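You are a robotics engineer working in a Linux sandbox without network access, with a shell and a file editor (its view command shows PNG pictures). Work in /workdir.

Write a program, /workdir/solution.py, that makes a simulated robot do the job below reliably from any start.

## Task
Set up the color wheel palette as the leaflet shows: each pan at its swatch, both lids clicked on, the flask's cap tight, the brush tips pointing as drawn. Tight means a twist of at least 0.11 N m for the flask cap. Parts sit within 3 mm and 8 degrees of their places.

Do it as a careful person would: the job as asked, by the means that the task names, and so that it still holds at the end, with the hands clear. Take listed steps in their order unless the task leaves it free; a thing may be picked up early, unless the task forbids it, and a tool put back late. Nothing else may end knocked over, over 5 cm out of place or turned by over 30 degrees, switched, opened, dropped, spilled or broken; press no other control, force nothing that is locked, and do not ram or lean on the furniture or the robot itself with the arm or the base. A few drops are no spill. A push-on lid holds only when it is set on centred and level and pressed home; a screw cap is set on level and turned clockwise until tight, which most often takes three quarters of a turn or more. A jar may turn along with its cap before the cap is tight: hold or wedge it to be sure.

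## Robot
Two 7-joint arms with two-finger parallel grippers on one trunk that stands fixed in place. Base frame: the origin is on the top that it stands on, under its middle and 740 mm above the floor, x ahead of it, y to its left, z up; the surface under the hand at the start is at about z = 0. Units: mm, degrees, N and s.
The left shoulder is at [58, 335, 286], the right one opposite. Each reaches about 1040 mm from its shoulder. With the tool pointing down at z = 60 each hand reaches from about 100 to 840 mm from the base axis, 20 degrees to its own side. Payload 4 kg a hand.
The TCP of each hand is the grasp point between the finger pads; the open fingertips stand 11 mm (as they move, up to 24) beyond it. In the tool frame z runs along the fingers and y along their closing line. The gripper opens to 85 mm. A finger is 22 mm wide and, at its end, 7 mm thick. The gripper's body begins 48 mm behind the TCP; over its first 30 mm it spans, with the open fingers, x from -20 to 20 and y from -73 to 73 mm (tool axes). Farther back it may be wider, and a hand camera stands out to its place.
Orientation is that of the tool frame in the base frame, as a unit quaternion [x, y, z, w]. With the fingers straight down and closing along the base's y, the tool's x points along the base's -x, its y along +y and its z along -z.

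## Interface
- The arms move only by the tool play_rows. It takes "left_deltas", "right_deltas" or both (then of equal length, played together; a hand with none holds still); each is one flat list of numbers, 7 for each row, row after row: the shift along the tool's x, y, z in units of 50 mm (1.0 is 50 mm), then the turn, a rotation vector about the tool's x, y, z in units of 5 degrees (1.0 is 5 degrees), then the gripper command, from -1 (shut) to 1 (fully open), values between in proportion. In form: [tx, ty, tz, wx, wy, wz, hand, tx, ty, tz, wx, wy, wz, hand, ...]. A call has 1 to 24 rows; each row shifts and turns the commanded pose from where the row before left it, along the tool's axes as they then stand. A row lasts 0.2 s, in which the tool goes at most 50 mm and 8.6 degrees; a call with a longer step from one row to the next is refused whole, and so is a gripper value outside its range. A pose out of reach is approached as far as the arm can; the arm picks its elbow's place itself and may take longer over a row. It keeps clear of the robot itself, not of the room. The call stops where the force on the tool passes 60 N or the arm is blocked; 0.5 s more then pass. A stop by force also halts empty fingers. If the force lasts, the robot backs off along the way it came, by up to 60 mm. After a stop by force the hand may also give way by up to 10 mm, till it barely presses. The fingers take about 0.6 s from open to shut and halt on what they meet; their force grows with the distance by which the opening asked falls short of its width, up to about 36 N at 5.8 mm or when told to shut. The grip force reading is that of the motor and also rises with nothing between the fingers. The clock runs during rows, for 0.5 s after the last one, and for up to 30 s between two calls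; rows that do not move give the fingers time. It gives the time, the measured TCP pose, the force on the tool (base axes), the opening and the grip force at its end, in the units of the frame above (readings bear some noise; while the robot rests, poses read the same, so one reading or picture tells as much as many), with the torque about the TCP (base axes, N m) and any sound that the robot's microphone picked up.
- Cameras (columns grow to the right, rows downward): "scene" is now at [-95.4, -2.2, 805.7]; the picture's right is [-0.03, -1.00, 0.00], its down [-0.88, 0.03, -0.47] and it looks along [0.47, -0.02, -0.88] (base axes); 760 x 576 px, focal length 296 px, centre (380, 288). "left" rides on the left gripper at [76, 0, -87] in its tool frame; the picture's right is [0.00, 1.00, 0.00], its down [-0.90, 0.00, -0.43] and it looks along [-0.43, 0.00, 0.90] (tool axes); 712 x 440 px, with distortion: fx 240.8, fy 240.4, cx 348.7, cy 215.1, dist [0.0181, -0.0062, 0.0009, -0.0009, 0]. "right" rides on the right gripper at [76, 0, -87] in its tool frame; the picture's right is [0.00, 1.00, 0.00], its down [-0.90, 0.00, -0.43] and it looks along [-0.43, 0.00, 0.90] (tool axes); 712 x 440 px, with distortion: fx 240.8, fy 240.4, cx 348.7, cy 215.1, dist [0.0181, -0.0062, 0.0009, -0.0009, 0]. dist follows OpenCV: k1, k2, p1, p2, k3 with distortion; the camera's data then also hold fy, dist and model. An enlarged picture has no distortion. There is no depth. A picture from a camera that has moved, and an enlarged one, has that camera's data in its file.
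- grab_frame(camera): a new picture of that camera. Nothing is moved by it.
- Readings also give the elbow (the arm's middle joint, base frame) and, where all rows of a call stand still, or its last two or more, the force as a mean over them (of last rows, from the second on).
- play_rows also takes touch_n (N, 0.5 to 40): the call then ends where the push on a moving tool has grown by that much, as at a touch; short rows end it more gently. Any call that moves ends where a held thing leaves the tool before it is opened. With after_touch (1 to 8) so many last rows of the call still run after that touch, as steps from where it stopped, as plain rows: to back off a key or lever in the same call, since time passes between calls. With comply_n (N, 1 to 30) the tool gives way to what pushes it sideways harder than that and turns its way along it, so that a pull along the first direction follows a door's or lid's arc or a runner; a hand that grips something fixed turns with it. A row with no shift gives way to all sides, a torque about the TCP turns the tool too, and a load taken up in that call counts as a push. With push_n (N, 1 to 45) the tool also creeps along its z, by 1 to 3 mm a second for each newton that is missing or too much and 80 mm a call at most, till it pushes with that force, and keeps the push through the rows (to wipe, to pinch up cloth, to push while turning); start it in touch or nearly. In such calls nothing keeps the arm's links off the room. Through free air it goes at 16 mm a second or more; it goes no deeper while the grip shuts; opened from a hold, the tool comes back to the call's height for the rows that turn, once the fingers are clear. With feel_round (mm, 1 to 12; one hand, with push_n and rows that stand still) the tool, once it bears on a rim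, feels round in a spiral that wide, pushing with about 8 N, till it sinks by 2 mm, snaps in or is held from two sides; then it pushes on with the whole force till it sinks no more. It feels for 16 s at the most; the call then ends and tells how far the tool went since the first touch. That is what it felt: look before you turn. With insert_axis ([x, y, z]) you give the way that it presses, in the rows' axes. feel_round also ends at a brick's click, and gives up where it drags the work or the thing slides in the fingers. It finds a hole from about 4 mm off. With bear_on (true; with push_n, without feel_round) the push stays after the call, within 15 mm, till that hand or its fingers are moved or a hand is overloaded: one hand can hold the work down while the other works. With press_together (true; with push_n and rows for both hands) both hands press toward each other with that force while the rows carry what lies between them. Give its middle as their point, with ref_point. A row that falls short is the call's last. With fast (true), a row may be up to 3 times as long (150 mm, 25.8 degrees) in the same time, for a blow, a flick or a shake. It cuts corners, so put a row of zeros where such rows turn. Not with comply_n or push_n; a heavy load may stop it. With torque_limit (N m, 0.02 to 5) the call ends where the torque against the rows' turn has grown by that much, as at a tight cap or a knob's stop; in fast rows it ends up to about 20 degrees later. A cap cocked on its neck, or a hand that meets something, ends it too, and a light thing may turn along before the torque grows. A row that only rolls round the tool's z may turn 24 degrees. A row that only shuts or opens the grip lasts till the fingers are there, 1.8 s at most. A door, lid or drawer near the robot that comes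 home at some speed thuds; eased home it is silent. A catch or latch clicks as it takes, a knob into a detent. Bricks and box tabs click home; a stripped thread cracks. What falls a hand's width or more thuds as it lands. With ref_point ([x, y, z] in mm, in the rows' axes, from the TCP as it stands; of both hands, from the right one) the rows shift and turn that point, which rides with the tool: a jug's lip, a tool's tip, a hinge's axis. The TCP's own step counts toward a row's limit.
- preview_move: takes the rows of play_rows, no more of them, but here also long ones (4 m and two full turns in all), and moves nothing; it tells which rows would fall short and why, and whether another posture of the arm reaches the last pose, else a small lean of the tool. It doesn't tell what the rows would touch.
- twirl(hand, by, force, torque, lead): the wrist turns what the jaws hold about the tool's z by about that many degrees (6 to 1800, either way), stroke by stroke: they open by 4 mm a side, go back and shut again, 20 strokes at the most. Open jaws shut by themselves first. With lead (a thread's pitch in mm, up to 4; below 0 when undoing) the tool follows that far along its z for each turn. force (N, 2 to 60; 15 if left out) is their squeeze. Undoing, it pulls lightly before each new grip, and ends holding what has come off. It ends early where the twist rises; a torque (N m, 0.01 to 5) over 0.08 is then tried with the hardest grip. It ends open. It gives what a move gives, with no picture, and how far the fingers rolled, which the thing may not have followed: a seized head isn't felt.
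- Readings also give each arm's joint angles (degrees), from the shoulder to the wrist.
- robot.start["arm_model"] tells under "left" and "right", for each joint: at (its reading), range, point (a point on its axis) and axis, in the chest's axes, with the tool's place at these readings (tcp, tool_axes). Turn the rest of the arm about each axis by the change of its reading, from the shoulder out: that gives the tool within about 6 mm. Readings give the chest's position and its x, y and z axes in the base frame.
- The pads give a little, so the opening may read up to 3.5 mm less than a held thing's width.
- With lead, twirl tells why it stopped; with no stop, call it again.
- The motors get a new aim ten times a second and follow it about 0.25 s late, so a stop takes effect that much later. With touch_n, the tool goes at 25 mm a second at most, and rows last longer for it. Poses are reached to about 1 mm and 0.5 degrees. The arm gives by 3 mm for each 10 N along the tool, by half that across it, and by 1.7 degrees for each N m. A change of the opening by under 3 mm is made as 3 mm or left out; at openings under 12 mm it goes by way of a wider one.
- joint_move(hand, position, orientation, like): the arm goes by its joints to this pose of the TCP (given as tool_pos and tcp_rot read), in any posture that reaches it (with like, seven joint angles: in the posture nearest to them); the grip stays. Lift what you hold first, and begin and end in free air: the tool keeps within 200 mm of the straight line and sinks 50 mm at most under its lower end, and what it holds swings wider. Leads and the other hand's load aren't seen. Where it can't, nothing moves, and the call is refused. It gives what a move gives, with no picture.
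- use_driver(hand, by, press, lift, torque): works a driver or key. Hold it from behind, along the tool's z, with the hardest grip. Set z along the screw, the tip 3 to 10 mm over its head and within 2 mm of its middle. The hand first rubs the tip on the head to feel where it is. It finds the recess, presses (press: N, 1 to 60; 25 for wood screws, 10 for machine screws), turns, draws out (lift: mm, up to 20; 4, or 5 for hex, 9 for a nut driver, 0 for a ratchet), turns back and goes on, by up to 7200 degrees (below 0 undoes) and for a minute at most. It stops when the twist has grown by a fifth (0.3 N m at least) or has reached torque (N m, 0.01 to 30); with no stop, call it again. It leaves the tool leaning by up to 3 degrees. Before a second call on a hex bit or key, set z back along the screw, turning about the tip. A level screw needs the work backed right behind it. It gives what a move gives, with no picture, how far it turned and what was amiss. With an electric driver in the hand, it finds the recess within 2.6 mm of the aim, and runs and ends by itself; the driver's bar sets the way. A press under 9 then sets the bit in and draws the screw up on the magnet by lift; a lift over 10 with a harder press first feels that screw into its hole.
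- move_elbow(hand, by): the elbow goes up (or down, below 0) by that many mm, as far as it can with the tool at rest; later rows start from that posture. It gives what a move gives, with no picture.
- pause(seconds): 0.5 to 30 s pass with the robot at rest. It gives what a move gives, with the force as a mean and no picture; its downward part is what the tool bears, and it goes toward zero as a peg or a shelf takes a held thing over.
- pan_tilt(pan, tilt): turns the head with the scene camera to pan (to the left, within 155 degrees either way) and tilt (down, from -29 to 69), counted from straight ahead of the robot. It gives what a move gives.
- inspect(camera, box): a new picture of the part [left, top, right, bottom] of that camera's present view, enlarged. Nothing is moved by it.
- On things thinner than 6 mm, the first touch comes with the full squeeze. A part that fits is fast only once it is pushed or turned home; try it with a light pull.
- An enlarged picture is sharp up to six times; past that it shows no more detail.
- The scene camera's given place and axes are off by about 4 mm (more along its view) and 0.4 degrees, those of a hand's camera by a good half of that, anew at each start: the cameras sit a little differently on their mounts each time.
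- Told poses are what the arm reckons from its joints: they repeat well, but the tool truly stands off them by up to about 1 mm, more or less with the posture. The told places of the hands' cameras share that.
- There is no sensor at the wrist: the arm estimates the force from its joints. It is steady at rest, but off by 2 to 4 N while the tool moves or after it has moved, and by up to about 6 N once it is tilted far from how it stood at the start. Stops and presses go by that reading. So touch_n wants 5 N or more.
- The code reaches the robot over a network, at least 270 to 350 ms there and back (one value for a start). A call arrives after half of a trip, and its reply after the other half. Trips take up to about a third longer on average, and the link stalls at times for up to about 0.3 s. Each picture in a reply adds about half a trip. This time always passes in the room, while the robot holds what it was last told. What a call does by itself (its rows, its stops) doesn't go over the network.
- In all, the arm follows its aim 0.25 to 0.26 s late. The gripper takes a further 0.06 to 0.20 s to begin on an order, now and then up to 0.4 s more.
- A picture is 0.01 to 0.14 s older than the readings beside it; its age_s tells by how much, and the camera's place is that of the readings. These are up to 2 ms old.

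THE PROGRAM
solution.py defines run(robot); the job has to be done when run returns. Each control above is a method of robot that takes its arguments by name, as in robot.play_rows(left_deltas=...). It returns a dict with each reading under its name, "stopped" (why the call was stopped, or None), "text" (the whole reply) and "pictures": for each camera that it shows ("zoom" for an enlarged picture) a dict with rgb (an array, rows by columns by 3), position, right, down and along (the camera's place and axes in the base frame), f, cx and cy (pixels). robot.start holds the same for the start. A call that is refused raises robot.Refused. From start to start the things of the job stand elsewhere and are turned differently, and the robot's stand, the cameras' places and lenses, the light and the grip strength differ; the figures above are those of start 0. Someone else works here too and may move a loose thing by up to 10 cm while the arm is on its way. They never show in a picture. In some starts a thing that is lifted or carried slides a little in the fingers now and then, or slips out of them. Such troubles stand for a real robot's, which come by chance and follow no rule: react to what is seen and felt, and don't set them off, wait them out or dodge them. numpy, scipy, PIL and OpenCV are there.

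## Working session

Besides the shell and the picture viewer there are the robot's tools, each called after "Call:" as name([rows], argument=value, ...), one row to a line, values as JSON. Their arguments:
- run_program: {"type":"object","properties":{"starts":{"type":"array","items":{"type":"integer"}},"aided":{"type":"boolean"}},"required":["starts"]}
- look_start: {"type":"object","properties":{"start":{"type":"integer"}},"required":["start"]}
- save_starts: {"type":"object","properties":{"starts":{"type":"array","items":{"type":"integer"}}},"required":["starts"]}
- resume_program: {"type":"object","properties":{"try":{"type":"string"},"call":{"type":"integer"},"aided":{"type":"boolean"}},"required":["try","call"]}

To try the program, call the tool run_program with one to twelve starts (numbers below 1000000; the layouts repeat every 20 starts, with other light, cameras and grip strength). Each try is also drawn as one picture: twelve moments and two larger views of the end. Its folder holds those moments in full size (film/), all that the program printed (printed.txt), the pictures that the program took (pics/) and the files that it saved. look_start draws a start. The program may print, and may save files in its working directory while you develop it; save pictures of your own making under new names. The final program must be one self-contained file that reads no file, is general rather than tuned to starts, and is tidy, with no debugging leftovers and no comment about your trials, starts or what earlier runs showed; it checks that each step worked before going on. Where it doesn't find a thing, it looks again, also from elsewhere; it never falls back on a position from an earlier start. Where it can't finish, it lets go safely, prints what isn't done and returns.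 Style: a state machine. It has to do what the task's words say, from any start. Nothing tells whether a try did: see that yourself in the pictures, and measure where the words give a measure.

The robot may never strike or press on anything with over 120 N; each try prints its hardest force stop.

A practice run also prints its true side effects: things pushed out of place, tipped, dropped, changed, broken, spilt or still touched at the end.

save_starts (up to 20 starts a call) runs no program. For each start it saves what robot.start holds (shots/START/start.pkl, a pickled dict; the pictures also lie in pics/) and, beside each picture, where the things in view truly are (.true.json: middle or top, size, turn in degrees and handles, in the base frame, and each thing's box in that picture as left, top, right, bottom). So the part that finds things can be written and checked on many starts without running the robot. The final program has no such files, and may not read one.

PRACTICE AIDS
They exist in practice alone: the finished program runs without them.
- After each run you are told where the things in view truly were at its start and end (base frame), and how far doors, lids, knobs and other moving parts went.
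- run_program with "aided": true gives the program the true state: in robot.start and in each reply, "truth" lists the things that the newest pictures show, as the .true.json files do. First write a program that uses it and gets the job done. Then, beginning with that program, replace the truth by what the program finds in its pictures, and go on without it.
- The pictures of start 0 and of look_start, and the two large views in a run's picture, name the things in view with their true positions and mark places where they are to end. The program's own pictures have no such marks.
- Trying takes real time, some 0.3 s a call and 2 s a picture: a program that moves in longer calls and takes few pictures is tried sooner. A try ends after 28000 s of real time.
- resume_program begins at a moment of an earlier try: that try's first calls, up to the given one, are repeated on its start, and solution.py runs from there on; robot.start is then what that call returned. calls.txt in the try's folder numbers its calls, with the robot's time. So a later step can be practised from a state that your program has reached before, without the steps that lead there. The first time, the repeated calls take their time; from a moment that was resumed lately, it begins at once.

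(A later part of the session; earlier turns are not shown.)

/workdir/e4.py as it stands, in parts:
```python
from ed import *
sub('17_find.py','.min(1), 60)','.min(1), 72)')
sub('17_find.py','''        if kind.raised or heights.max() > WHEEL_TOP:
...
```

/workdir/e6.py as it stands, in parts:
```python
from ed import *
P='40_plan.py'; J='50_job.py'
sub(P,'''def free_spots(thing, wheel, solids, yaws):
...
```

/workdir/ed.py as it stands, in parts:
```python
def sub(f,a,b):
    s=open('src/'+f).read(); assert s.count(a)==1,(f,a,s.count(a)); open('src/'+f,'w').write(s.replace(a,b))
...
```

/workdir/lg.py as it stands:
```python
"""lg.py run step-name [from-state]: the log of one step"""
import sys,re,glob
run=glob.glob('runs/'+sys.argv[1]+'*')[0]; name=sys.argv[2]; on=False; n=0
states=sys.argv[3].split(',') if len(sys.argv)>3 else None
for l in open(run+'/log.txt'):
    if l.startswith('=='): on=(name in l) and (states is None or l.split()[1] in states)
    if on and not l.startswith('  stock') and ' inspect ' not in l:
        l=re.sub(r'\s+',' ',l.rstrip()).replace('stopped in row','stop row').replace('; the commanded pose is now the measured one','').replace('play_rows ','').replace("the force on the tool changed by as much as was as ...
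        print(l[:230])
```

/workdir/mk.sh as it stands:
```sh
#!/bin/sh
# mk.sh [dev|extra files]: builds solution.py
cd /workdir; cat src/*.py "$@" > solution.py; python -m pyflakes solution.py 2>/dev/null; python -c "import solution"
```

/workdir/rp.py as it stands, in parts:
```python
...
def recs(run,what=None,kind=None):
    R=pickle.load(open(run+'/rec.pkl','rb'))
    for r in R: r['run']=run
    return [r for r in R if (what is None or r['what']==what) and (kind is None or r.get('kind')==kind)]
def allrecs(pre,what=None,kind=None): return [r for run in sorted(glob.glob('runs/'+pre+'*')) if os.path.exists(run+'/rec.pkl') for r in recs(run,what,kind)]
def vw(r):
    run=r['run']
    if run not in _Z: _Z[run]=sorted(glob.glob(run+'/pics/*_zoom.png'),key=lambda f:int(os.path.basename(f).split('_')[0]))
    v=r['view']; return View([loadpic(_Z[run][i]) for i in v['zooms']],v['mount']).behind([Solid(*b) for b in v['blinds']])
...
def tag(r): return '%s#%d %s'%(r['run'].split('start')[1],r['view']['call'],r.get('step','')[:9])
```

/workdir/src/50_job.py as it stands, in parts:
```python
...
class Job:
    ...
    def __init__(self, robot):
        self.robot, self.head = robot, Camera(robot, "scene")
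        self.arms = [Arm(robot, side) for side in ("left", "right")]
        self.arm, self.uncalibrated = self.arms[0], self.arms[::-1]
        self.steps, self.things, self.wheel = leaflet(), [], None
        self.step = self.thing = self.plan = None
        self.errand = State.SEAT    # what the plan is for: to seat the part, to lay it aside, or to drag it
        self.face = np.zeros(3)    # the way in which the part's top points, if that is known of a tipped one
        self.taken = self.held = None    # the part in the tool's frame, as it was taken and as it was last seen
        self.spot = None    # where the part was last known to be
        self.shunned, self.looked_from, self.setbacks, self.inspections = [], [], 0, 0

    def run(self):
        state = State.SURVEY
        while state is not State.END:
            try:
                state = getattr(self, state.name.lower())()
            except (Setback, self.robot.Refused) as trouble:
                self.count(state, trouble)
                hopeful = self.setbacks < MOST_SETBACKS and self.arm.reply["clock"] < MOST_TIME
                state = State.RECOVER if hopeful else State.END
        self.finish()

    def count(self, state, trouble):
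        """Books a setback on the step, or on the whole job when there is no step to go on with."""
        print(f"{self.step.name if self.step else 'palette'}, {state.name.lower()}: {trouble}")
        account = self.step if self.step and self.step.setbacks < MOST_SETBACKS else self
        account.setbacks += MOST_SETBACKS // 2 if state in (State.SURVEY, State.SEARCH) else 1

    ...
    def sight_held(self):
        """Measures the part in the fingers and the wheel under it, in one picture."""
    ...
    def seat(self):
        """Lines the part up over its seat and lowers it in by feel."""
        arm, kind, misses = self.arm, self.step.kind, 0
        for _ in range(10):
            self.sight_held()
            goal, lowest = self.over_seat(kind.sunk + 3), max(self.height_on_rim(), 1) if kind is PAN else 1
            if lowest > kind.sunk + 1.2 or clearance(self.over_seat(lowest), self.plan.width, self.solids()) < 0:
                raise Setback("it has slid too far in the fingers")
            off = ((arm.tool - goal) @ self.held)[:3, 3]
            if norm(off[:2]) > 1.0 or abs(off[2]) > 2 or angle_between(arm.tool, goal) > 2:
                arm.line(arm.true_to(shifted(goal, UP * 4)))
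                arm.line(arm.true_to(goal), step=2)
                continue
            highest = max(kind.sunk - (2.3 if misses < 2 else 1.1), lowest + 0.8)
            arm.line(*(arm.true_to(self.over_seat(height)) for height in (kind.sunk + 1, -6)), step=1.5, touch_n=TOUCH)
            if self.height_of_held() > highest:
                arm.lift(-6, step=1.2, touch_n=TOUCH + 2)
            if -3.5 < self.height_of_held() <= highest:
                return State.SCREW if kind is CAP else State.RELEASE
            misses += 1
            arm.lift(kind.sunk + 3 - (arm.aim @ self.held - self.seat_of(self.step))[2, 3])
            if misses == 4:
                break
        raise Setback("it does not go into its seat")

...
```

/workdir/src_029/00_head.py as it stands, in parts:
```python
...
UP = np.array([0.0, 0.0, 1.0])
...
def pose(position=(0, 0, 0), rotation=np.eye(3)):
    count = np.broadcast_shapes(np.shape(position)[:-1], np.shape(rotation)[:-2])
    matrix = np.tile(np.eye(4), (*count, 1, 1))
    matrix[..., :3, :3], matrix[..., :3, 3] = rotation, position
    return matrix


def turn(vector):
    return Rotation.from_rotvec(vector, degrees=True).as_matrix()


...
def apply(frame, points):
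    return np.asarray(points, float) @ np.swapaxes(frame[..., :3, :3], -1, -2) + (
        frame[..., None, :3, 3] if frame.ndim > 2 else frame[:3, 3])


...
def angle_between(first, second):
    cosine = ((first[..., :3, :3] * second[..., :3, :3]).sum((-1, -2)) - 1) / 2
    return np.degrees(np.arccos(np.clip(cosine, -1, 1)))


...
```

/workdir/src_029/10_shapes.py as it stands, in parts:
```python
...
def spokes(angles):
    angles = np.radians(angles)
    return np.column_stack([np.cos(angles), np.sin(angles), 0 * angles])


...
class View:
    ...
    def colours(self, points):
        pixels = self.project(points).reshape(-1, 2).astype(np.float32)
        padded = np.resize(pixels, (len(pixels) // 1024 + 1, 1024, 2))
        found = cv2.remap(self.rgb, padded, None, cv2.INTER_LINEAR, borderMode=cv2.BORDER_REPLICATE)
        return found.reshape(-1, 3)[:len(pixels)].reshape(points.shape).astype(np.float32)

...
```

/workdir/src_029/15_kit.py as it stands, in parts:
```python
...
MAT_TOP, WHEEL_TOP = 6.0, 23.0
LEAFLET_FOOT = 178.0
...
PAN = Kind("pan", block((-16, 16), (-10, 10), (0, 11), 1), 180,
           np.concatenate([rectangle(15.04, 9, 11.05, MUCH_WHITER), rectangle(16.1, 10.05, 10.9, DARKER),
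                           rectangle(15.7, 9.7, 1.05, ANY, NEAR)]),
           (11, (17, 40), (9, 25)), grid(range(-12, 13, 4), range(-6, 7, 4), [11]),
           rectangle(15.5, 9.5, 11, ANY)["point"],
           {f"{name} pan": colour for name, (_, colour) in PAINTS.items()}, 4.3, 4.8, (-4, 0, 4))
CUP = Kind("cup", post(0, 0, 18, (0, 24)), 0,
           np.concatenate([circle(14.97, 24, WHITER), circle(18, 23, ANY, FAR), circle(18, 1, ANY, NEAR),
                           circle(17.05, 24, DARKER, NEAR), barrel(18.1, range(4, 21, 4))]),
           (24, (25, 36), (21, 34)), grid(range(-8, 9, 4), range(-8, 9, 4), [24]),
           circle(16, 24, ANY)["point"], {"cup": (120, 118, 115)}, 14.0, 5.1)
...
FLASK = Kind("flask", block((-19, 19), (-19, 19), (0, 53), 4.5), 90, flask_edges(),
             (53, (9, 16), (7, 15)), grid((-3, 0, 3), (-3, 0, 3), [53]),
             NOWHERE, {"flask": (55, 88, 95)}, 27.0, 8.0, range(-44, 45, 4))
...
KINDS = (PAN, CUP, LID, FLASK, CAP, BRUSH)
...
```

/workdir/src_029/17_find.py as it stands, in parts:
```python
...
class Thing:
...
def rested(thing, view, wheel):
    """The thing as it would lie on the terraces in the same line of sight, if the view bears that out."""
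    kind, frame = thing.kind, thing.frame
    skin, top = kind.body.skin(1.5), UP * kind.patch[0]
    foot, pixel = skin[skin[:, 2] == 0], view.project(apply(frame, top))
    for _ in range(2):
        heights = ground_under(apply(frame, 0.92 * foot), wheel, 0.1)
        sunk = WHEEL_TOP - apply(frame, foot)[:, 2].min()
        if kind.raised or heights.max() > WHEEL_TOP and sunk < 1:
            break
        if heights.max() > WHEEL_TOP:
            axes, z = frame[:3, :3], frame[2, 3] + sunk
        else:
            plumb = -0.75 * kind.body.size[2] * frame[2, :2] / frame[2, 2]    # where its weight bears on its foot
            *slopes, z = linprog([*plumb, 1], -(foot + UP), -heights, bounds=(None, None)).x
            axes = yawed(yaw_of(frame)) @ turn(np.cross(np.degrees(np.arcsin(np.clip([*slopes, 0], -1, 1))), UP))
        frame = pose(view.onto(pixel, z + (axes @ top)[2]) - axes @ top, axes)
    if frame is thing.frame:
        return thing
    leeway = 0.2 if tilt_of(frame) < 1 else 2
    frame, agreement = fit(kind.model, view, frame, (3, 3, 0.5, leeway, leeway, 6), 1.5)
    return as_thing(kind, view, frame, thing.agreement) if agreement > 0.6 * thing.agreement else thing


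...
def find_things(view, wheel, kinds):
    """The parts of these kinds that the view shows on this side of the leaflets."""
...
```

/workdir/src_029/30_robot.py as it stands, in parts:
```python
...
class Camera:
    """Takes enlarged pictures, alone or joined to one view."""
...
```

View /workdir/v/d5.png

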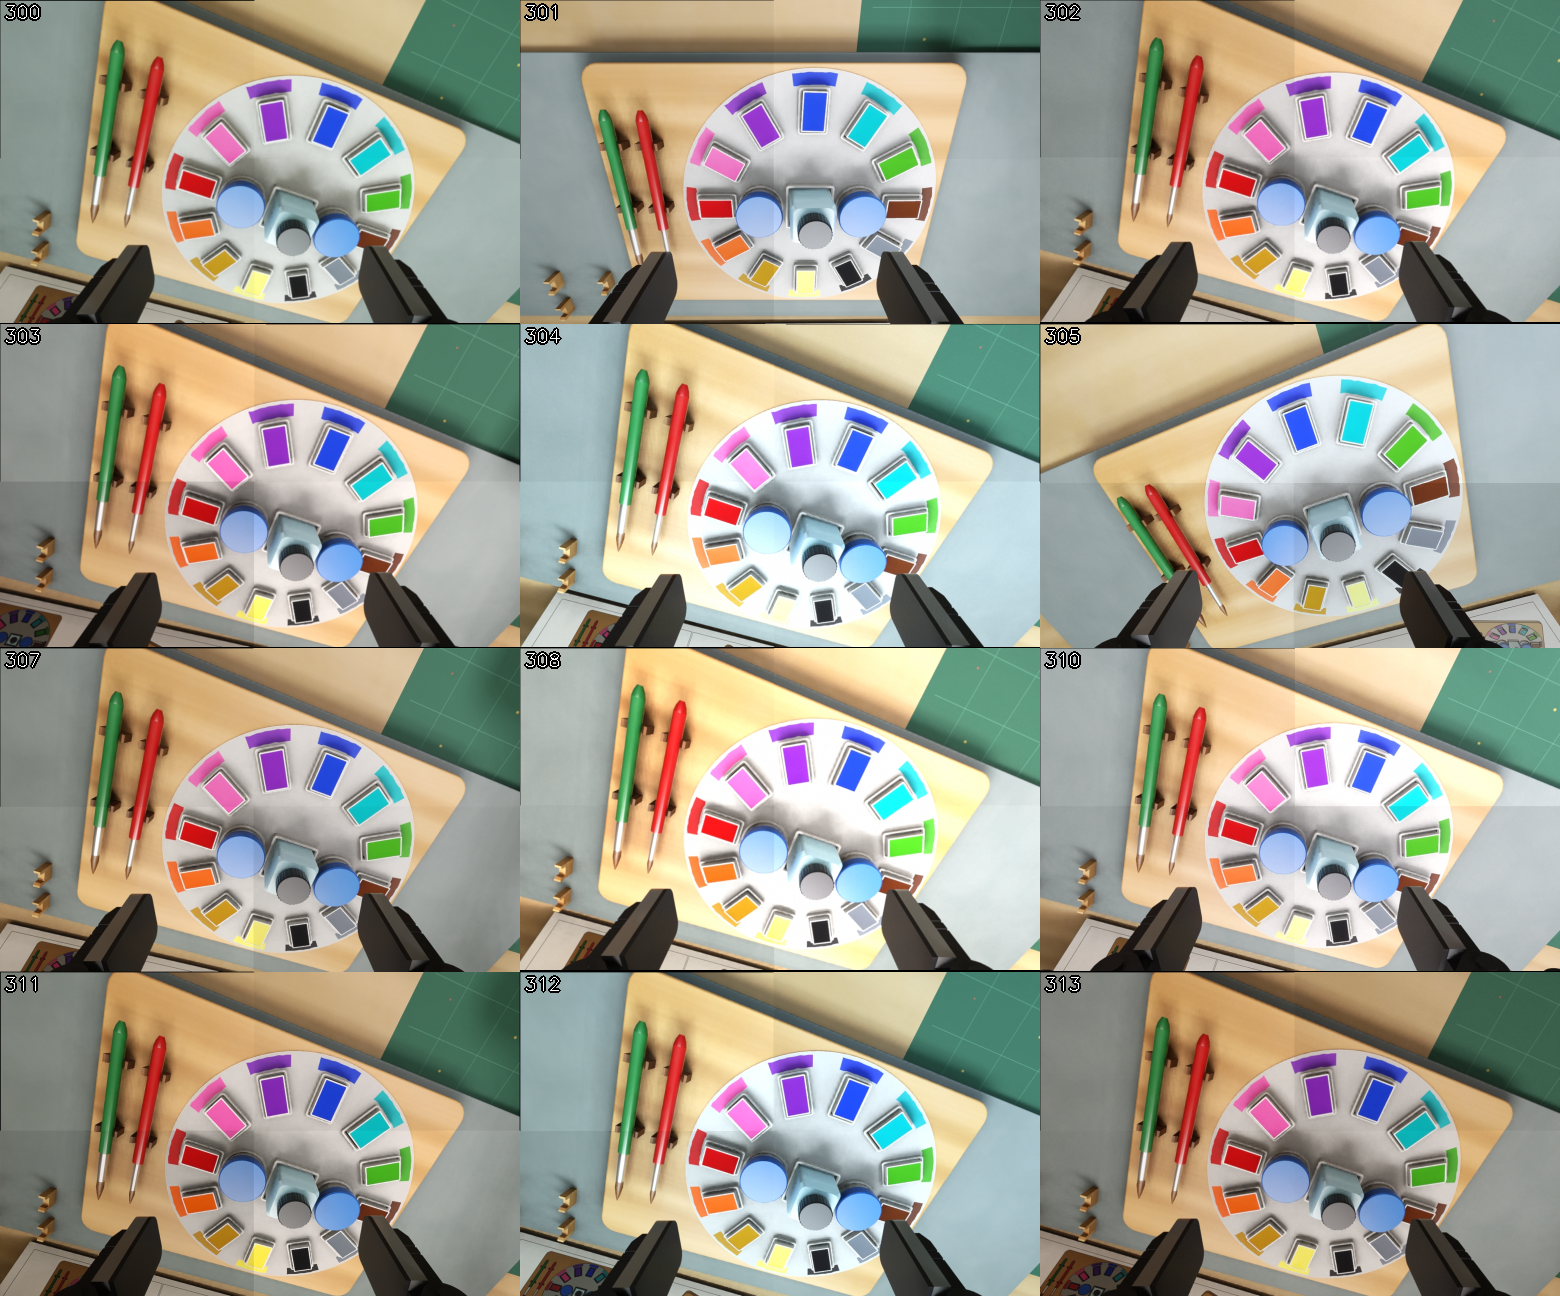

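```bash
cd /workdir && python lg.py 031_start302 "green brush" | cut -c1-170 | grep -v "wheel" | head -100; python lg.py 031_start310 "left cup's lid" | cut -c1-170 | grep -v "wheel\|^ #" | head -40
```

```text
== APPROACH green brush (real 799 cpu 76)
 #406 r n2 p[339.5, 71.4, 161.7] F[-1.3, 0.0, -0.9] w41.9 t816
 #407 r n1 p[339.6, 71.4, 161.7] F[-1.3, 0.2, -0.9] w85.1 t818
 #408 joint_move r n0 p[485.1, -184.2, 164.3] F[-0.8, -0.5, -1.8] w85.1 t824
 plan SEAT right brush [ 485.23 -184.26 16.77] yaw -90.2 tilt 0.0 agr 0.92 odd 0.03 lean -0 w 10/24 spin 90 h 65 q [-19. 45. -65. 97. 44. 68. 32.]
 plan SEAT right brush [ 484.88 -184.02 17.51] yaw -90.0 tilt 0.0 agr 1.00 odd 0.02 lean -0 w 10/24 spin 90 h 65 q [-19. 45. -65. 97. 44. 68. 32.]
== GRASP green brush (real 804 cpu 77)
 #410 r n5 p[486.2, -182.7, 64.6] F[-0.6, 0.0, 0.1] w23.6 t827
 near [ 484.89 -183.9 17.79] yaw -90.1 tilt 0.1 agr 0.92 odd 0.12 moved [0. 0.1 0.3] 0.1
 #412 r n1 p[485.2, -184.1, 54.6] F[-0.3, -1.1, 1.1] w23.6 t829
 #413 r n6 {'touch_n': 7.0} p[486.7, -184.1, 33.8] F[-1.7, -1.4, 1.2] w23.6 t831
 #414 r n1 p[485.8, -184.5, 37.5] F[0.6, -1.2, -1.8] w23.6 t832
 #415 r n1 p[485.6, -184.3, 37.4] F[0.3, -0.7, -2.0] w9.5 t834
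== CARRY green brush (real 811 cpu 78)
 #416 r n4 p[485.6, -184.8, 84.0] F[-1.0, 0.2, -1.9] w9.5 t836
 #417 r n20 p[311.4, -95.7, 83.3] F[0.6, -1.9, 0.6] w9.5 t840
== SEAT green brush (real 816 cpu 78)
 held [-1.47 0.39 17.06] dr [-0. -9. 0.3] d [-1.56 0.39 -2.49] agr 0.93
 off seat [ 3.23 1.57 36.33] r[ 0.6 -9.1 -0.1]
!! SETBACK SEAT it has slid too far in the fingers
== RECOVER green brush (real 817 cpu 78)
 #419 r n1 p[311.6, -95.8, 84.4] F[0.5, -1.2, -1.2] w9.5 t842
 #420 r n15 p[486.3, -182.3, 84.6] F[-0.8, -0.6, -0.3] w9.5 t846
 #421 r n1 p[486.3, -182.3, 84.9] F[-0.9, -0.4, -0.2] w9.5 t847
 #422 r n21 {'touch_n': 7.0} p[485.7, -182.2, 37.1] F[-0.8, -1.4, 1.2] w9.5 t852 stop row 18 (right hand): TOUCH
 #423 r n1 p[486.4, -182.0, 37.0] F[-1.8, 0.3, 0.0] w16.4 t853
 #424 r n4 p[486.2, -182.4, 164.5] F[0.0, -0.4, -0.6] w16.4 t855
 #425 r n1 p[486.1, -182.2, 164.0] F[-0.1, -0.3, -0.7] w85.1 t857
== SEARCH green brush (real 829 cpu 78)
 #426 joint_move r n0 p[374.8, -149.7, 220.3] F[-1.0, -1.9, -0.1] w85.1 t865
== CHOOSE green brush (real 839 cpu 81)
== APPROACH green brush (real 839 cpu 81)
 #431 joint_move r n0 p[485.7, -178.9, 163.9] F[-1.1, 0.6, -1.5] w85.1 t873
 plan SEAT right brush [ 485.47 -181.24 17.72] yaw -90.2 tilt 0.9 agr 0.97 odd 0.02 lean -0 w 10/24 spin 90 h 64 q [ -5. 34. -39. 97. 25. 59. -133.]
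 plan SEAT right brush [ 485.47 -181.24 17.72] yaw -90.2 tilt 0.9 agr 0.98 odd 0.01 lean -0 w 10/24 spin 90 h 64 q [ -5. 34. -39. 97. 25. 59. -133.]
== GRASP green brush (real 844 cpu 83)
 #433 r n5 p[483.3, -182.2, 64.1] F[-0.7, -0.8, 0.4] w23.9 t877
 near [ 485.89 -179.06 11.56] yaw -89.9 tilt 4.8 agr 0.96 odd 0.09 moved [ 0.4 2.2 -6.2] 5.7
 #435 r n1 p[485.0, -182.7, 48.8] F[-2.0, -0.9, -0.8] w23.9 t879
 #436 r n6 {'touch_n': 7.0} p[486.3, -182.5, 30.9] F[-0.1, -0.3, 0.3] w23.9 t882 stop row 6 (right hand): TOUCH
 #437 r n1 p[485.1, -181.4, 31.8] F[-0.1, -0.1, -0.6] w23.9 t883
 #438 r n1 p[485.2, -181.5, 31.8] F[-0.3, -0.2, -0.6] w9.5 t884
== CARRY green brush (real 850 cpu 84)
 #439 r n5 p[485.2, -181.5, 84.9] F[-0.3, -1.3, -2.6] w9.5 t886
 #440 r n20 p[308.8, -97.1, 84.3] F[-1.3, -2.1, 0.0] w9.5 t891
== SEAT green brush (real 855 cpu 84)
 held [-1.03 0.59 20.81] dr [0. 0.6 0. ] d [-1.56 0.59 -0.35] agr 0.95
 off seat [-2.66 0.01 33.18] r[-0. -0.5 -0.2]
 #442 r n1 p[311.0, -98.0, 62.9] F[-1.1, -2.4, 0.2] w9.5 t893
 #443 r n2 p[311.6, -96.7, 58.7] F[-0.5, -2.7, 0.6] w9.5 t894
 held [-0.98 0.67 20.69] dr [0. 0.8 0.1] d [-1.51 0.67 -0.48] agr 0.98
 off seat [-0.13 0.45 8.53] r[-0.1 -0.2 -0.3]
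 #445 r n11 {'touch_n': 7.0} p[312.5, -97.4, 46.4] F[1.4, -2.3, 4.9] w9.5 t898
 down [ 0.7 -0.27 -3.76] r[-0.1 -0. 0.2]
 down [ 0.7 -0.27 -3.76] r[-0.1 -0. 0.2]
 #446 r n1 p[311.7, -97.1, 59.1] F[-1.7, -1.0, -3.1] w9.5 t899
 held [-0.92 0.66 20.58] dr [0. 0.8 0.1] d [-1.45 0.66 -0.59] agr 0.97
 off seat [-0.21 0.53 8.29] r[-0.1 0.2 0.3]
 #448 r n11 {'touch_n': 7.0} p[312.0, -97.9, 46.5] F[-1.9, 1.1, -0.8] w9.5 t903 stop row 11 (right hand): TOUCH
 down [ 0.11 -0.27 -4.31] r[-0.1 0.2 0.3]
 down [ 0.11 -0.27 -4.31] r[-0.1 0.2 0.3]
 #449 r n1 p[312.2, -97.8, 60.3] F[-0.4, -1.1, -1.5] w9.5 t904
 held [-0.94 0.69 20.53] dr [0. 0.7 0.1] d [-1.46 0.69 -0.63] agr 0.97
 off seat [ 0.16 -0.15 9.33] r[-0.1 0.3 0.2]
 #451 r n11 {'touch_n': 7.0} p[311.6, -97.4, 46.3] F[-1.1, -1.1, 2.9] w9.5 t908
 down [-0.25 0.27 -4.69] r[-0.1 -0.2 -0.4]
 down [-0.25 0.27 -4.69] r[-0.1 -0.2 -0.4]
 #452 r n1 p[311.2, -97.7, 60.4] F[-0.9, -0.2, -1.9] w9.5 t909
 held [-0.83 0.68 20.38] dr [0. 1. 0.1] d [-1.36 0.68 -0.78] agr 0.95
 off seat [-0.54 -0.46 9.8 ] r[-0.1 -0.5 -0.3]
 #454 r n11 {'touch_n': 7.0} p[312.0, -97.2, 46.6] F[-0.3, 0.6, 3.5] w9.5 t912
 down [ 0.13 0.03 -3.98] r[-0.1 -0.1 -0.3]
 down [ 0.13 0.03 -3.98] r[-0.1 -0.1 -0.3]
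 #455 r n1 p[312.0, -97.2, 60.8] F[-0.3, -3.3, -2.6] w9.5 t913
!! SETBACK SEAT it does not go into its seat
== RECOVER green brush (real 878 cpu 84)
 #456 r n3 p[311.9, -97.3, 85.4] F[-2.0, -1.3, -1.6] w9.5 t915
 #457 r n15 p[486.3, -182.6, 85.0] F[-1.6, -1.8, 0.5] w9.5 t919
 #458 r n1 p[486.3, -182.6, 85.5] F[-1.9, -1.4, 0.9] w9.5 t920
 #459 r n21 {'touch_n': 7.0} p[485.7, -181.5, 31.4] F[-0.4, -0.8, 2.7] w9.5 t925 stop row 21 (right hand): TOUCH
 #460 r n1 p[486.8, -181.3, 31.5] F[-1.2, -1.4, 0.8] w16.4 t926
 #461 r n4 p[486.4, -181.9, 164.1] F[-1.6, -0.1, -1.3] w16.4 t928
 #462 r n1 p[486.4, -181.6, 164.2] F[-1.8, -0.1, -1.3] w85.1 t930
== SEARCH green brush (real 890 cpu 84)
 #463 joint_move r n0 p[450.4, -249.9, 220.6] F[-0.7, -0.1, -1.5] w85.1 t941
== CHOOSE green brush (real 902 cpu 85)
== APPROACH green brush (real 902 cpu 85)
 #468 joint_move r n0 p[485.8, -181.3, 163.8] F[-2.4, -1.2, 0.3] w85.1 t948
 plan SEAT right brush [ 485.46 -181.62 17.19] yaw -89.9 tilt 0.0 agr 1.00 odd 0.00 lean -0 w 10/24 spin 90 h 65 q [-19. 45. -65. 97. 44. 68. 32.]
 plan SEAT right brush [ 485.46 -181.62 17.19] yaw -89.9 tilt 0.0 agr 1.00 odd 0.00 lean -0 w 10/24 spin 90 h 65 q [-19. 45. -65. 97. 44. 68. 32.]
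== GRASP green brush (real 906 cpu 86)
 #470 r n5 p[486.3, -182.4, 64.7] F[-0.8, -0.9, 0.3] w23.9 t952
 near [ 485.55 -181.63 17.97] yaw -90.1 tilt 0.0 agr 0.94 odd 0.09 moved [ 0.1 -0. 0.8] 0.2
 #472 r n1 p[485.7, -181.3, 55.9] F[-1.7, -1.4, -0.4] w23.9 t954
 #473 r n6 {'touch_n': 7.0} p[486.9, -182.4, 35.0] F[-1.8, 0.2, 1.1] w23.9 t957
 #474 r n1 p[485.8, -182.6, 38.8] F[-1.3, -1.2, -0.8] w23.9 t958
 #475 r n1 p[485.7, -182.3, 38.0] F[-1.5, -1.3, -1.5] w9.5 t959
== CARRY green brush (real 913 cpu 87)
 #476 r n4 p[486.0, -182.0, 85.7] F[-2.4, 0.3, -1.6] w9.5 t961
 #477 r n20 p[311.5, -96.3, 85.5] F[0.1, -0.9, -0.9] w9.5 t966
== APPROACH left cup's lid (real 684 cpu 112)
 plan SEAT right lid [ 286.52 -280.01 6.11] yaw 131.4 tilt 0.0 agr 0.95 odd 0.08 lean 10 w 42/56 spin -11 h 71 q [-47. 34. -77. 122. 31. 62. 123.]
 plan SEAT right lid [ 287.27 -279.56 5.78] yaw 134.4 tilt 0.0 agr 0.98 odd 0.06 lean 10 w 42/56 spin -14 h 71 q [-46. 34. -77. 122. 31. 63. 126.]
== GRASP left cup's lid (real 690 cpu 114)
 near [ 289.2 -281.48 4.23] yaw 131.8 tilt 27.1 agr 0.95 odd 0.03 moved [ 1.9 -1.9 -1.5] 27.1
!! SETBACK GRASP it lies otherwise than it seemed
== RECOVER left cup's lid (real 692 cpu 114)
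== SEARCH left cup's lid (real 694 cpu 114)
== CHOOSE left cup's lid (real 701 cpu 117)
== APPROACH left cup's lid (real 701 cpu 117)
 plan SEAT right lid [ 289.2 -281.48 4.23] yaw 134.4 tilt 27.1 agr 0.95 odd 0.04 lean 30 w 42/50 spin -14 h 71 q [-48. 31. -83. 128. 35. 58. 96.]
 plan SEAT right lid [ 289.2 -281.48 4.23] yaw 134.4 tilt 27.1 agr 0.96 odd 0.05 lean 30 w 42/50 spin -14 h 71 q [-48. 31. -83. 128. 35. 58. 96.]
== GRASP left cup's lid (real 707 cpu 119)
 near [ 286.9 -279.94 6.18] yaw 131.7 tilt 0.0 agr 0.99 odd 0.00 moved [-2.3 1.5 1.9] 27.1
!! SETBACK GRASP it lies otherwise than it seemed
== RECOVER left cup's lid (real 710 cpu 119)
== SEARCH left cup's lid (real 713 cpu 119)
== CHOOSE left cup's lid (real 721 cpu 123)
== APPROACH left cup's lid (real 721 cpu 123)
 plan SEAT right lid [ 286.9 -279.94 6.18] yaw 134.4 tilt 0.0 agr 1.00 odd 0.03 lean 10 w 42/56 spin -14 h 71 q [-36. 33. -76. 122. 34. 65. 155.]
 plan SEAT right lid [ 286.9 -279.94 6.18] yaw 134.4 tilt 0.0 agr 1.00 odd 0.04 lean 10 w 42/56 spin -14 h 71 q [-36. 33. -76. 122. 34. 65. 155.]
== GRASP left cup's lid (real 726 cpu 124)
 near [ 287.15 -280.35 6.07] yaw 136.5 tilt 0.0 agr 0.90 odd 0.01 moved [ 0.2 -0.4 -0.1] 0.0
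== CARRY left cup's lid (real 732 cpu 125)
== SEAT left cup's lid (real 735 cpu 125)
 held [-1.01 0.63 25.04] dr [-0.1 -0.2 -0. ] d [-0.12 0.63 -0.08] agr 0.98
 off seat [ 0.4 -0.99 28.86] r[ 0.1 0.1 -0. ]
 held [-0.97 0.62 25.03] dr [-0.1 -0.1 -0. ] d [-0.09 0.62 -0.09] agr 1.00
 off seat [0.01 0.26 7.61] r[0.1 0. 0. ]
 down [-0.4 0.73 0.11] r[0.1 0. 0. ]
 down [-0.4 0.73 0.11] r[0.1 0. 0. ]
== RELEASE left cup's lid (real 743 cpu 125)
== PRESS left cup's lid (real 744 cpu 125)
== VERIFY left cup's lid (real 752 cpu 125)
 sits left cup's lid True [-0.56 -0.15 -1.47] yaw 1.0 tilt 0.0 agr 1.00 unlike 0.13
== CHOOSE left cup's lid (real 754 cpu 125)
```

```bash
cd /workdir && cat rp.py | head -40 && cat > h1.py <<'EOF'
from rp import *
r=[x for x in allrecs('031','stock')][3]
v=vw(r); W=r['wheel']; bad=0; n=0
for k in KINDS+PAN.tipped+CUP.tipped+FLASK.tipped:
    for t in (0,10,20,30,40,60):
        for b in (0,45,90):
            f=pose([300,300,6],turn(t*spokes([b])[0])); n+=1
            try: rested(Thing(k,f,0.8,{'a':0},0.2),v,W)
            except Exception as e: bad+=1; last=(k.name,t,b,repr(e))
print(n,bad,last if bad else '')
EOF
python h1.py
cat > e_.py <<'EOF'
from ed import *
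sub('17_find.py','''            plumb = -0.75 * kind.body.size[2] * frame[2, :2] / frame[2, 2]    # where its weight bears on its foot
''','''            inner = 0.35 * np.array(kind.body.size[:2])
            plumb = np.clip(-top[2] * frame[2, :2] / frame[2, 2] * 0.75, -inner, inner)    # where its weight bears
''')
EOF
echo; grep -n "patch\[0\]" src/17_find.py | head -3
```

```text
"""dev: replay of recorded views"""
from dd import *
import sys
for f in sorted(glob.glob('src/*.py')): exec(open(f).read())
KN={k.name:k for k in KINDS}
_Z={}
def recs(run,what=None,kind=None):
    R=pickle.load(open(run+'/rec.pkl','rb'))
    for r in R: r['run']=run
    return [r for r in R if (what is None or r['what']==what) and (kind is None or r.get('kind')==kind)]
def allrecs(pre,what=None,kind=None): return [r for run in sorted(glob.glob('runs/'+pre+'*')) if os.path.exists(run+'/rec.pkl') for r in recs(run,what,kind)]
def vw(r):
    run=r['run']
    if run not in _Z: _Z[run]=sorted(glob.glob(run+'/pics/*_zoom.png'),key=lambda f:int(os.path.basename(f).split('_')[0]))
    v=r['view']; return View([loadpic(_Z[run][i]) for i in v['zooms']],v['mount']).behind([Solid(*b) for b in v['blinds']])
def crop(v,kind,frames,rad=26,size=420,text='',cols=((255,0,255),(0,255,255),(255,255,0))):
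    c=apply(frames[0],UP*kind.body.size[2]/2); u=v.project(c); sc=size/(2*rad/v.grain(c))
    im=cv2.warpAffine(v.rgb,np.array([[sc,0,size/2-sc*u[0]],[0,sc,size/2-sc*u[1]]]),(size,size),flags=cv2.INTER_CUBIC)
    for f,col in zip(frames,cols):
        if col is None: continue
        P,_,_,sh=v.visible(kind.model,f)
        for p in (v.project(P[sh])-u)*sc+size/2: cv2.circle(im,tuple(np.round(p*16).astype(int)),20,col,-1,cv2.LINE_AA,4)
    cv2.putText(im,text,(4,16),0,.5,(0,0,0),3); cv2.putText(im,text,(4,16),0,.5,(255,255,255),1)
    return im
def tag(r): return '%s#%d %s'%(r['run'].split('start')[1],r['view']['call'],r.get('step','')[:9])
216 50 ('on its side', 60, 90, "TypeError('cannot unpack non-iterable NoneType object')")

177:    top, steps = UP * kind.patch[0], range(-scope, scope + 1)
208:    skin, top = kind.body.skin(1.5), UP * kind.patch[0]
```

```bash
cd /workdir && cat > e_.py <<'EOF'
from ed import *
sub('17_find.py','''            plumb = -0.75 * kind.body.size[2] * frame[2, :2] / frame[2, 2]    # where its weight bears on its foot
            *slopes, z = linprog([*plumb, 1], -(foot + UP), -heights, bounds=(None, None)).x
''','''            inner = 0.35 * np.array(kind.body.size[:2])
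            plumb = -0.75 * kind.body.size[2] * frame[2, :2] / frame[2, 2]    # where its weight bears on its foot
            *slopes, z = linprog([*np.clip(plumb, -inner, inner), 1], -(foot + UP), -heights, bounds=(None, None)).x
''')
sub('50_job.py','''        self.robot, self.head = robot, Camera(robot, "scene")
''','''        self.robot, self.head = robot, Camera(robot, "scene")
        self.troubles = (Setback, robot.Refused, ValueError)    # the last is a fit or a plan that has no solution
''')
sub('50_job.py','''            except (Setback, self.robot.Refused) as trouble:
                self.count(state, trouble)''','''            except self.troubles as trouble:
                self.count(state, trouble)''')
sub('50_job.py','''            except (Setback, self.robot.Refused) as trouble:
                print(f"{arm.side} hand''','''            except self.troubles as trouble:
                print(f"{arm.side} hand''')
sub('50_job.py','''        for _ in range(10):
            self.sight_held()''','''        for looks in range(10):
            self.sight_held()''')
sub('50_job.py',"angle_between(arm.tool, goal) > 2:","angle_between(arm.tool, goal) > max(2, 0.7 * looks):")
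EOF
python e_.py; awk 'length>120' src/*.py; python h1.py; python -c "
import numpy as np; print(np.__version__, issubclass(np.linalg.LinAlgError, ValueError))"
cat > h2.py <<'EOF'
from rp import *
from multiprocessing import Pool
import traceback, random
ALL=KINDS+PAN.tipped+CUP.tipped+FLASK.tipped
def job(r):
    try:
        v=vw(r); th=find_things(v,r['wheel'],ALL)
        return [(t.kind.name,t.kind in KINDS) for t in th]
    except Exception: return tag(r)+traceback.format_exc()
if __name__=='__main__':
    R=[r for p in ('029','031') for r in allrecs(p,'stock')]
    random.seed(1); random.shuffle(R); R=R[:110]
    with Pool(2) as p: out=p.map(job,R,2)
    print(len(out),[o for o in out if isinstance(o,str)])
EOF
time timeout 540 python h2.py
```

```text
216 0 
2.3.5 True
110 []
real	1m31.437s
user	2m57.079s
sys	0m3.464s
```

```bash
cd /workdir && ls shots | tr '\n' ' '; ls runs/031_start300/pics | head -12 | tr '\n' ' '; cat > h3.py <<'EOF'
from rp import *
ims=[]
runs=sorted(glob.glob('runs/031_*'))+sorted(glob.glob('runs/029_start1[56]*'))
for run in runs:
    r=recs(run,'stock')[0]; v=vw(r); W=r['wheel']
    L=W@pose([LEAFLET_FOOT,0,-WHEEL_TOP],turn([0,28,0]))
    ys,zs=np.meshgrid(np.linspace(330,-330,396),np.linspace(310,0,186))
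    P=apply(L,np.stack([0*ys,ys,zs],-1).reshape(-1,3))
    im=v.colours(P).reshape(186,396,3).astype(np.uint8).copy()
    cv2.putText(im,run[-3:],(4,16),0,.5,(255,0,0),1); ims.append(im)
ims=ims[:20]
cv2.imwrite('v/d5.png',np.vstack([np.hstack(ims[i:i+4]) for i in range(0,20,4)])[...,::-1])
EOF
python h3.py
```

```text
0 1 10 11 12 13 14 15 16 17 18 19 2 3 4 5 6 7 8 9 000_left.json 000_left.png 000_right.json 000_right.png 000_scene.json 000_scene.png 005_scene.json 005_scene.png 006_zoom.json 006_zoom.png 007_zoom.json 007_zoom.png 
```

View /workdir/v/d5.png

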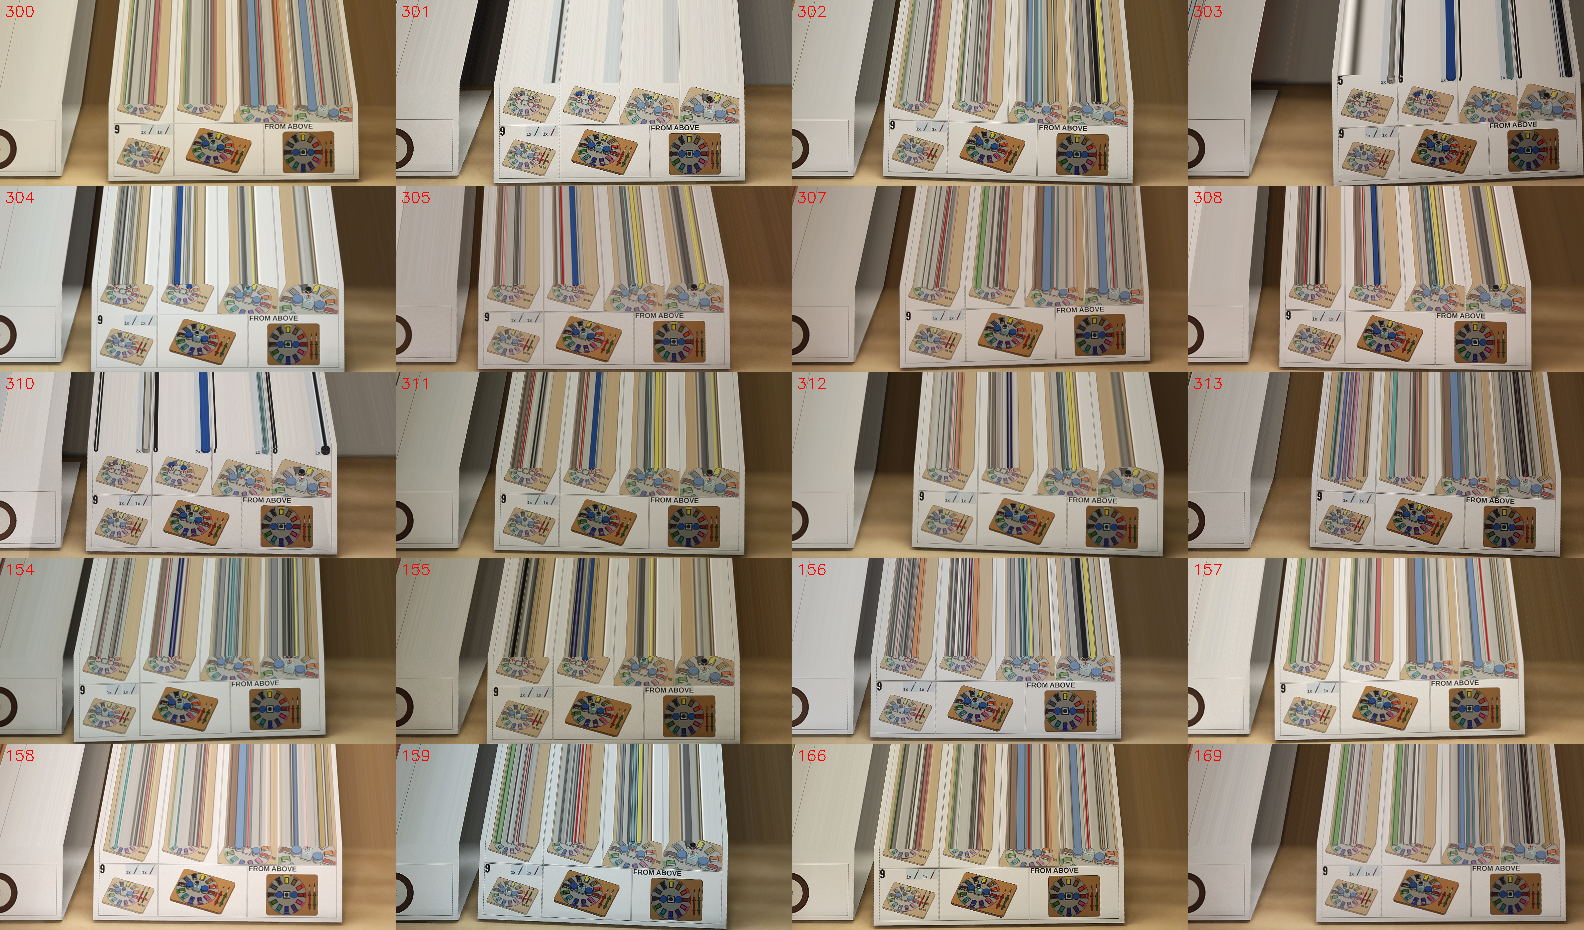

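```bash
cd /workdir && sed -i 's/np.linspace(330,-330,396),np.linspace(310,0,186)/np.linspace(-70,-280,396),np.linspace(111,12,186)/' h3.py && python h3.py
```

```text
(no output)
```

View /workdir/v/d5.png

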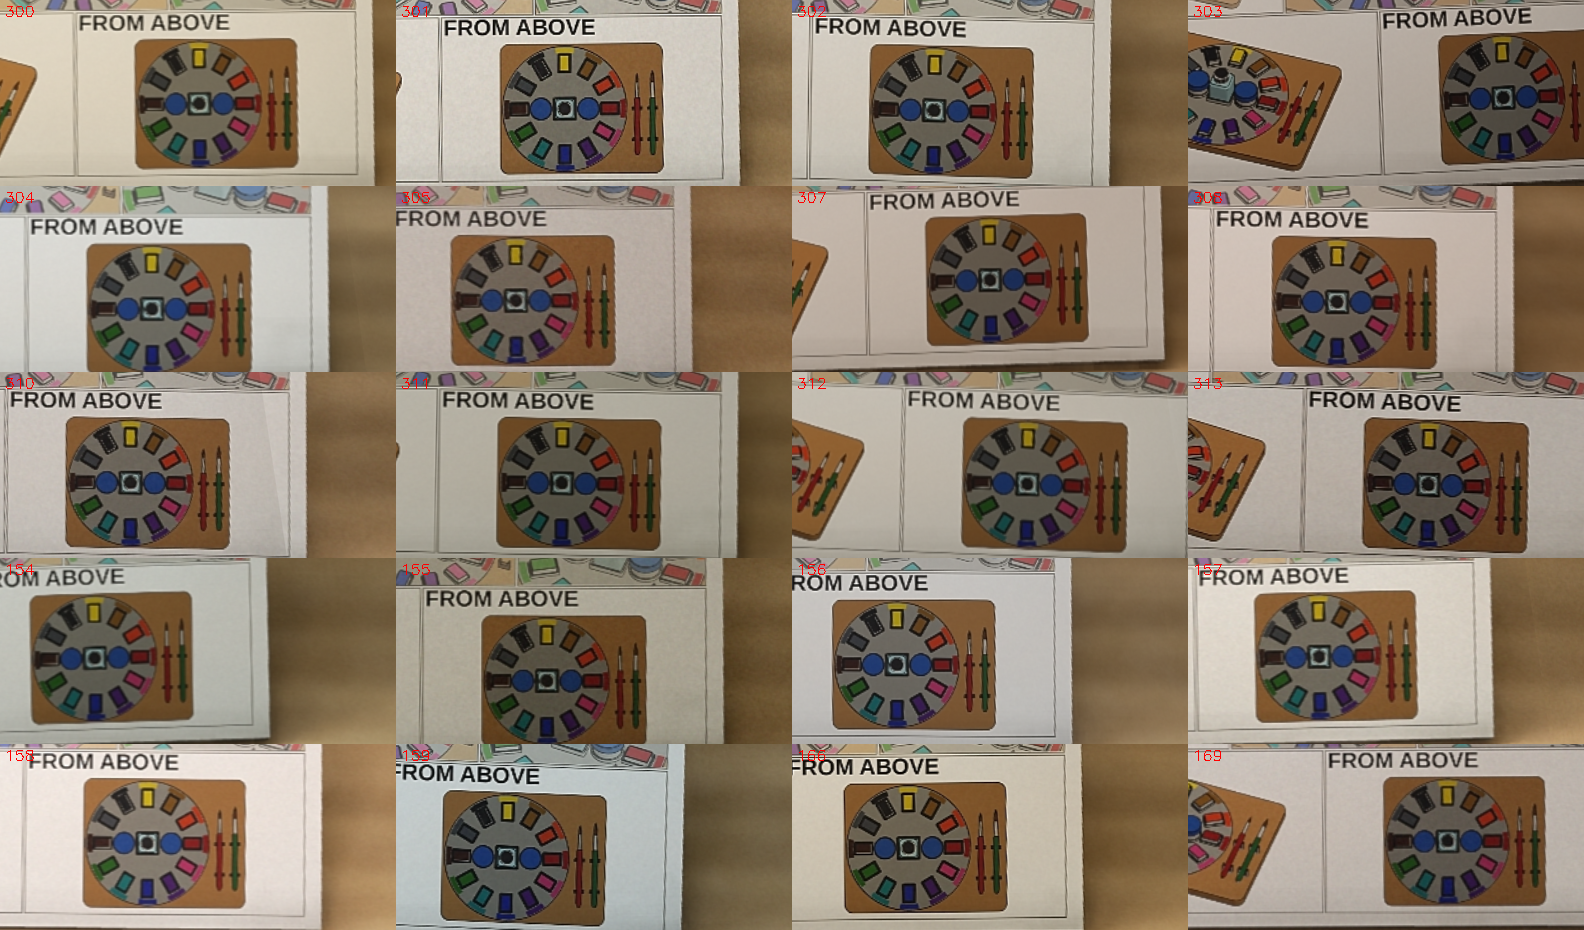

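```bash
cd /workdir && ./mk.sh && rm -rf src_032 && cp -r src src_032 && wc -l solution.py && md5sum solution.py && grep -n "truth\|open(\|pickle\|import os\|dev" solution.py; tail -4 solution.py; ls runs/027_start130 | head -20; head -5 runs/027_start130/calls.txt | cut -c1-200; grep -n twirl runs/027_start130/calls.txt | cut -c1-250
```

```text
1839 solution.py
3e4076b9e81f36a1a59fcf11437aa4ff  solution.py


def run(robot):
    Job(robot).run()
calls.txt
film
film.png
pics
printed.txt
solution.py
1 4.8 s joint_move
2 8.4 s joint_move
3 9.9 s pan_tilt
4 10.2 s grab_frame
5 10.7 s inspect
462:462 902.5 s twirl
463:463 943.1 s twirl
```

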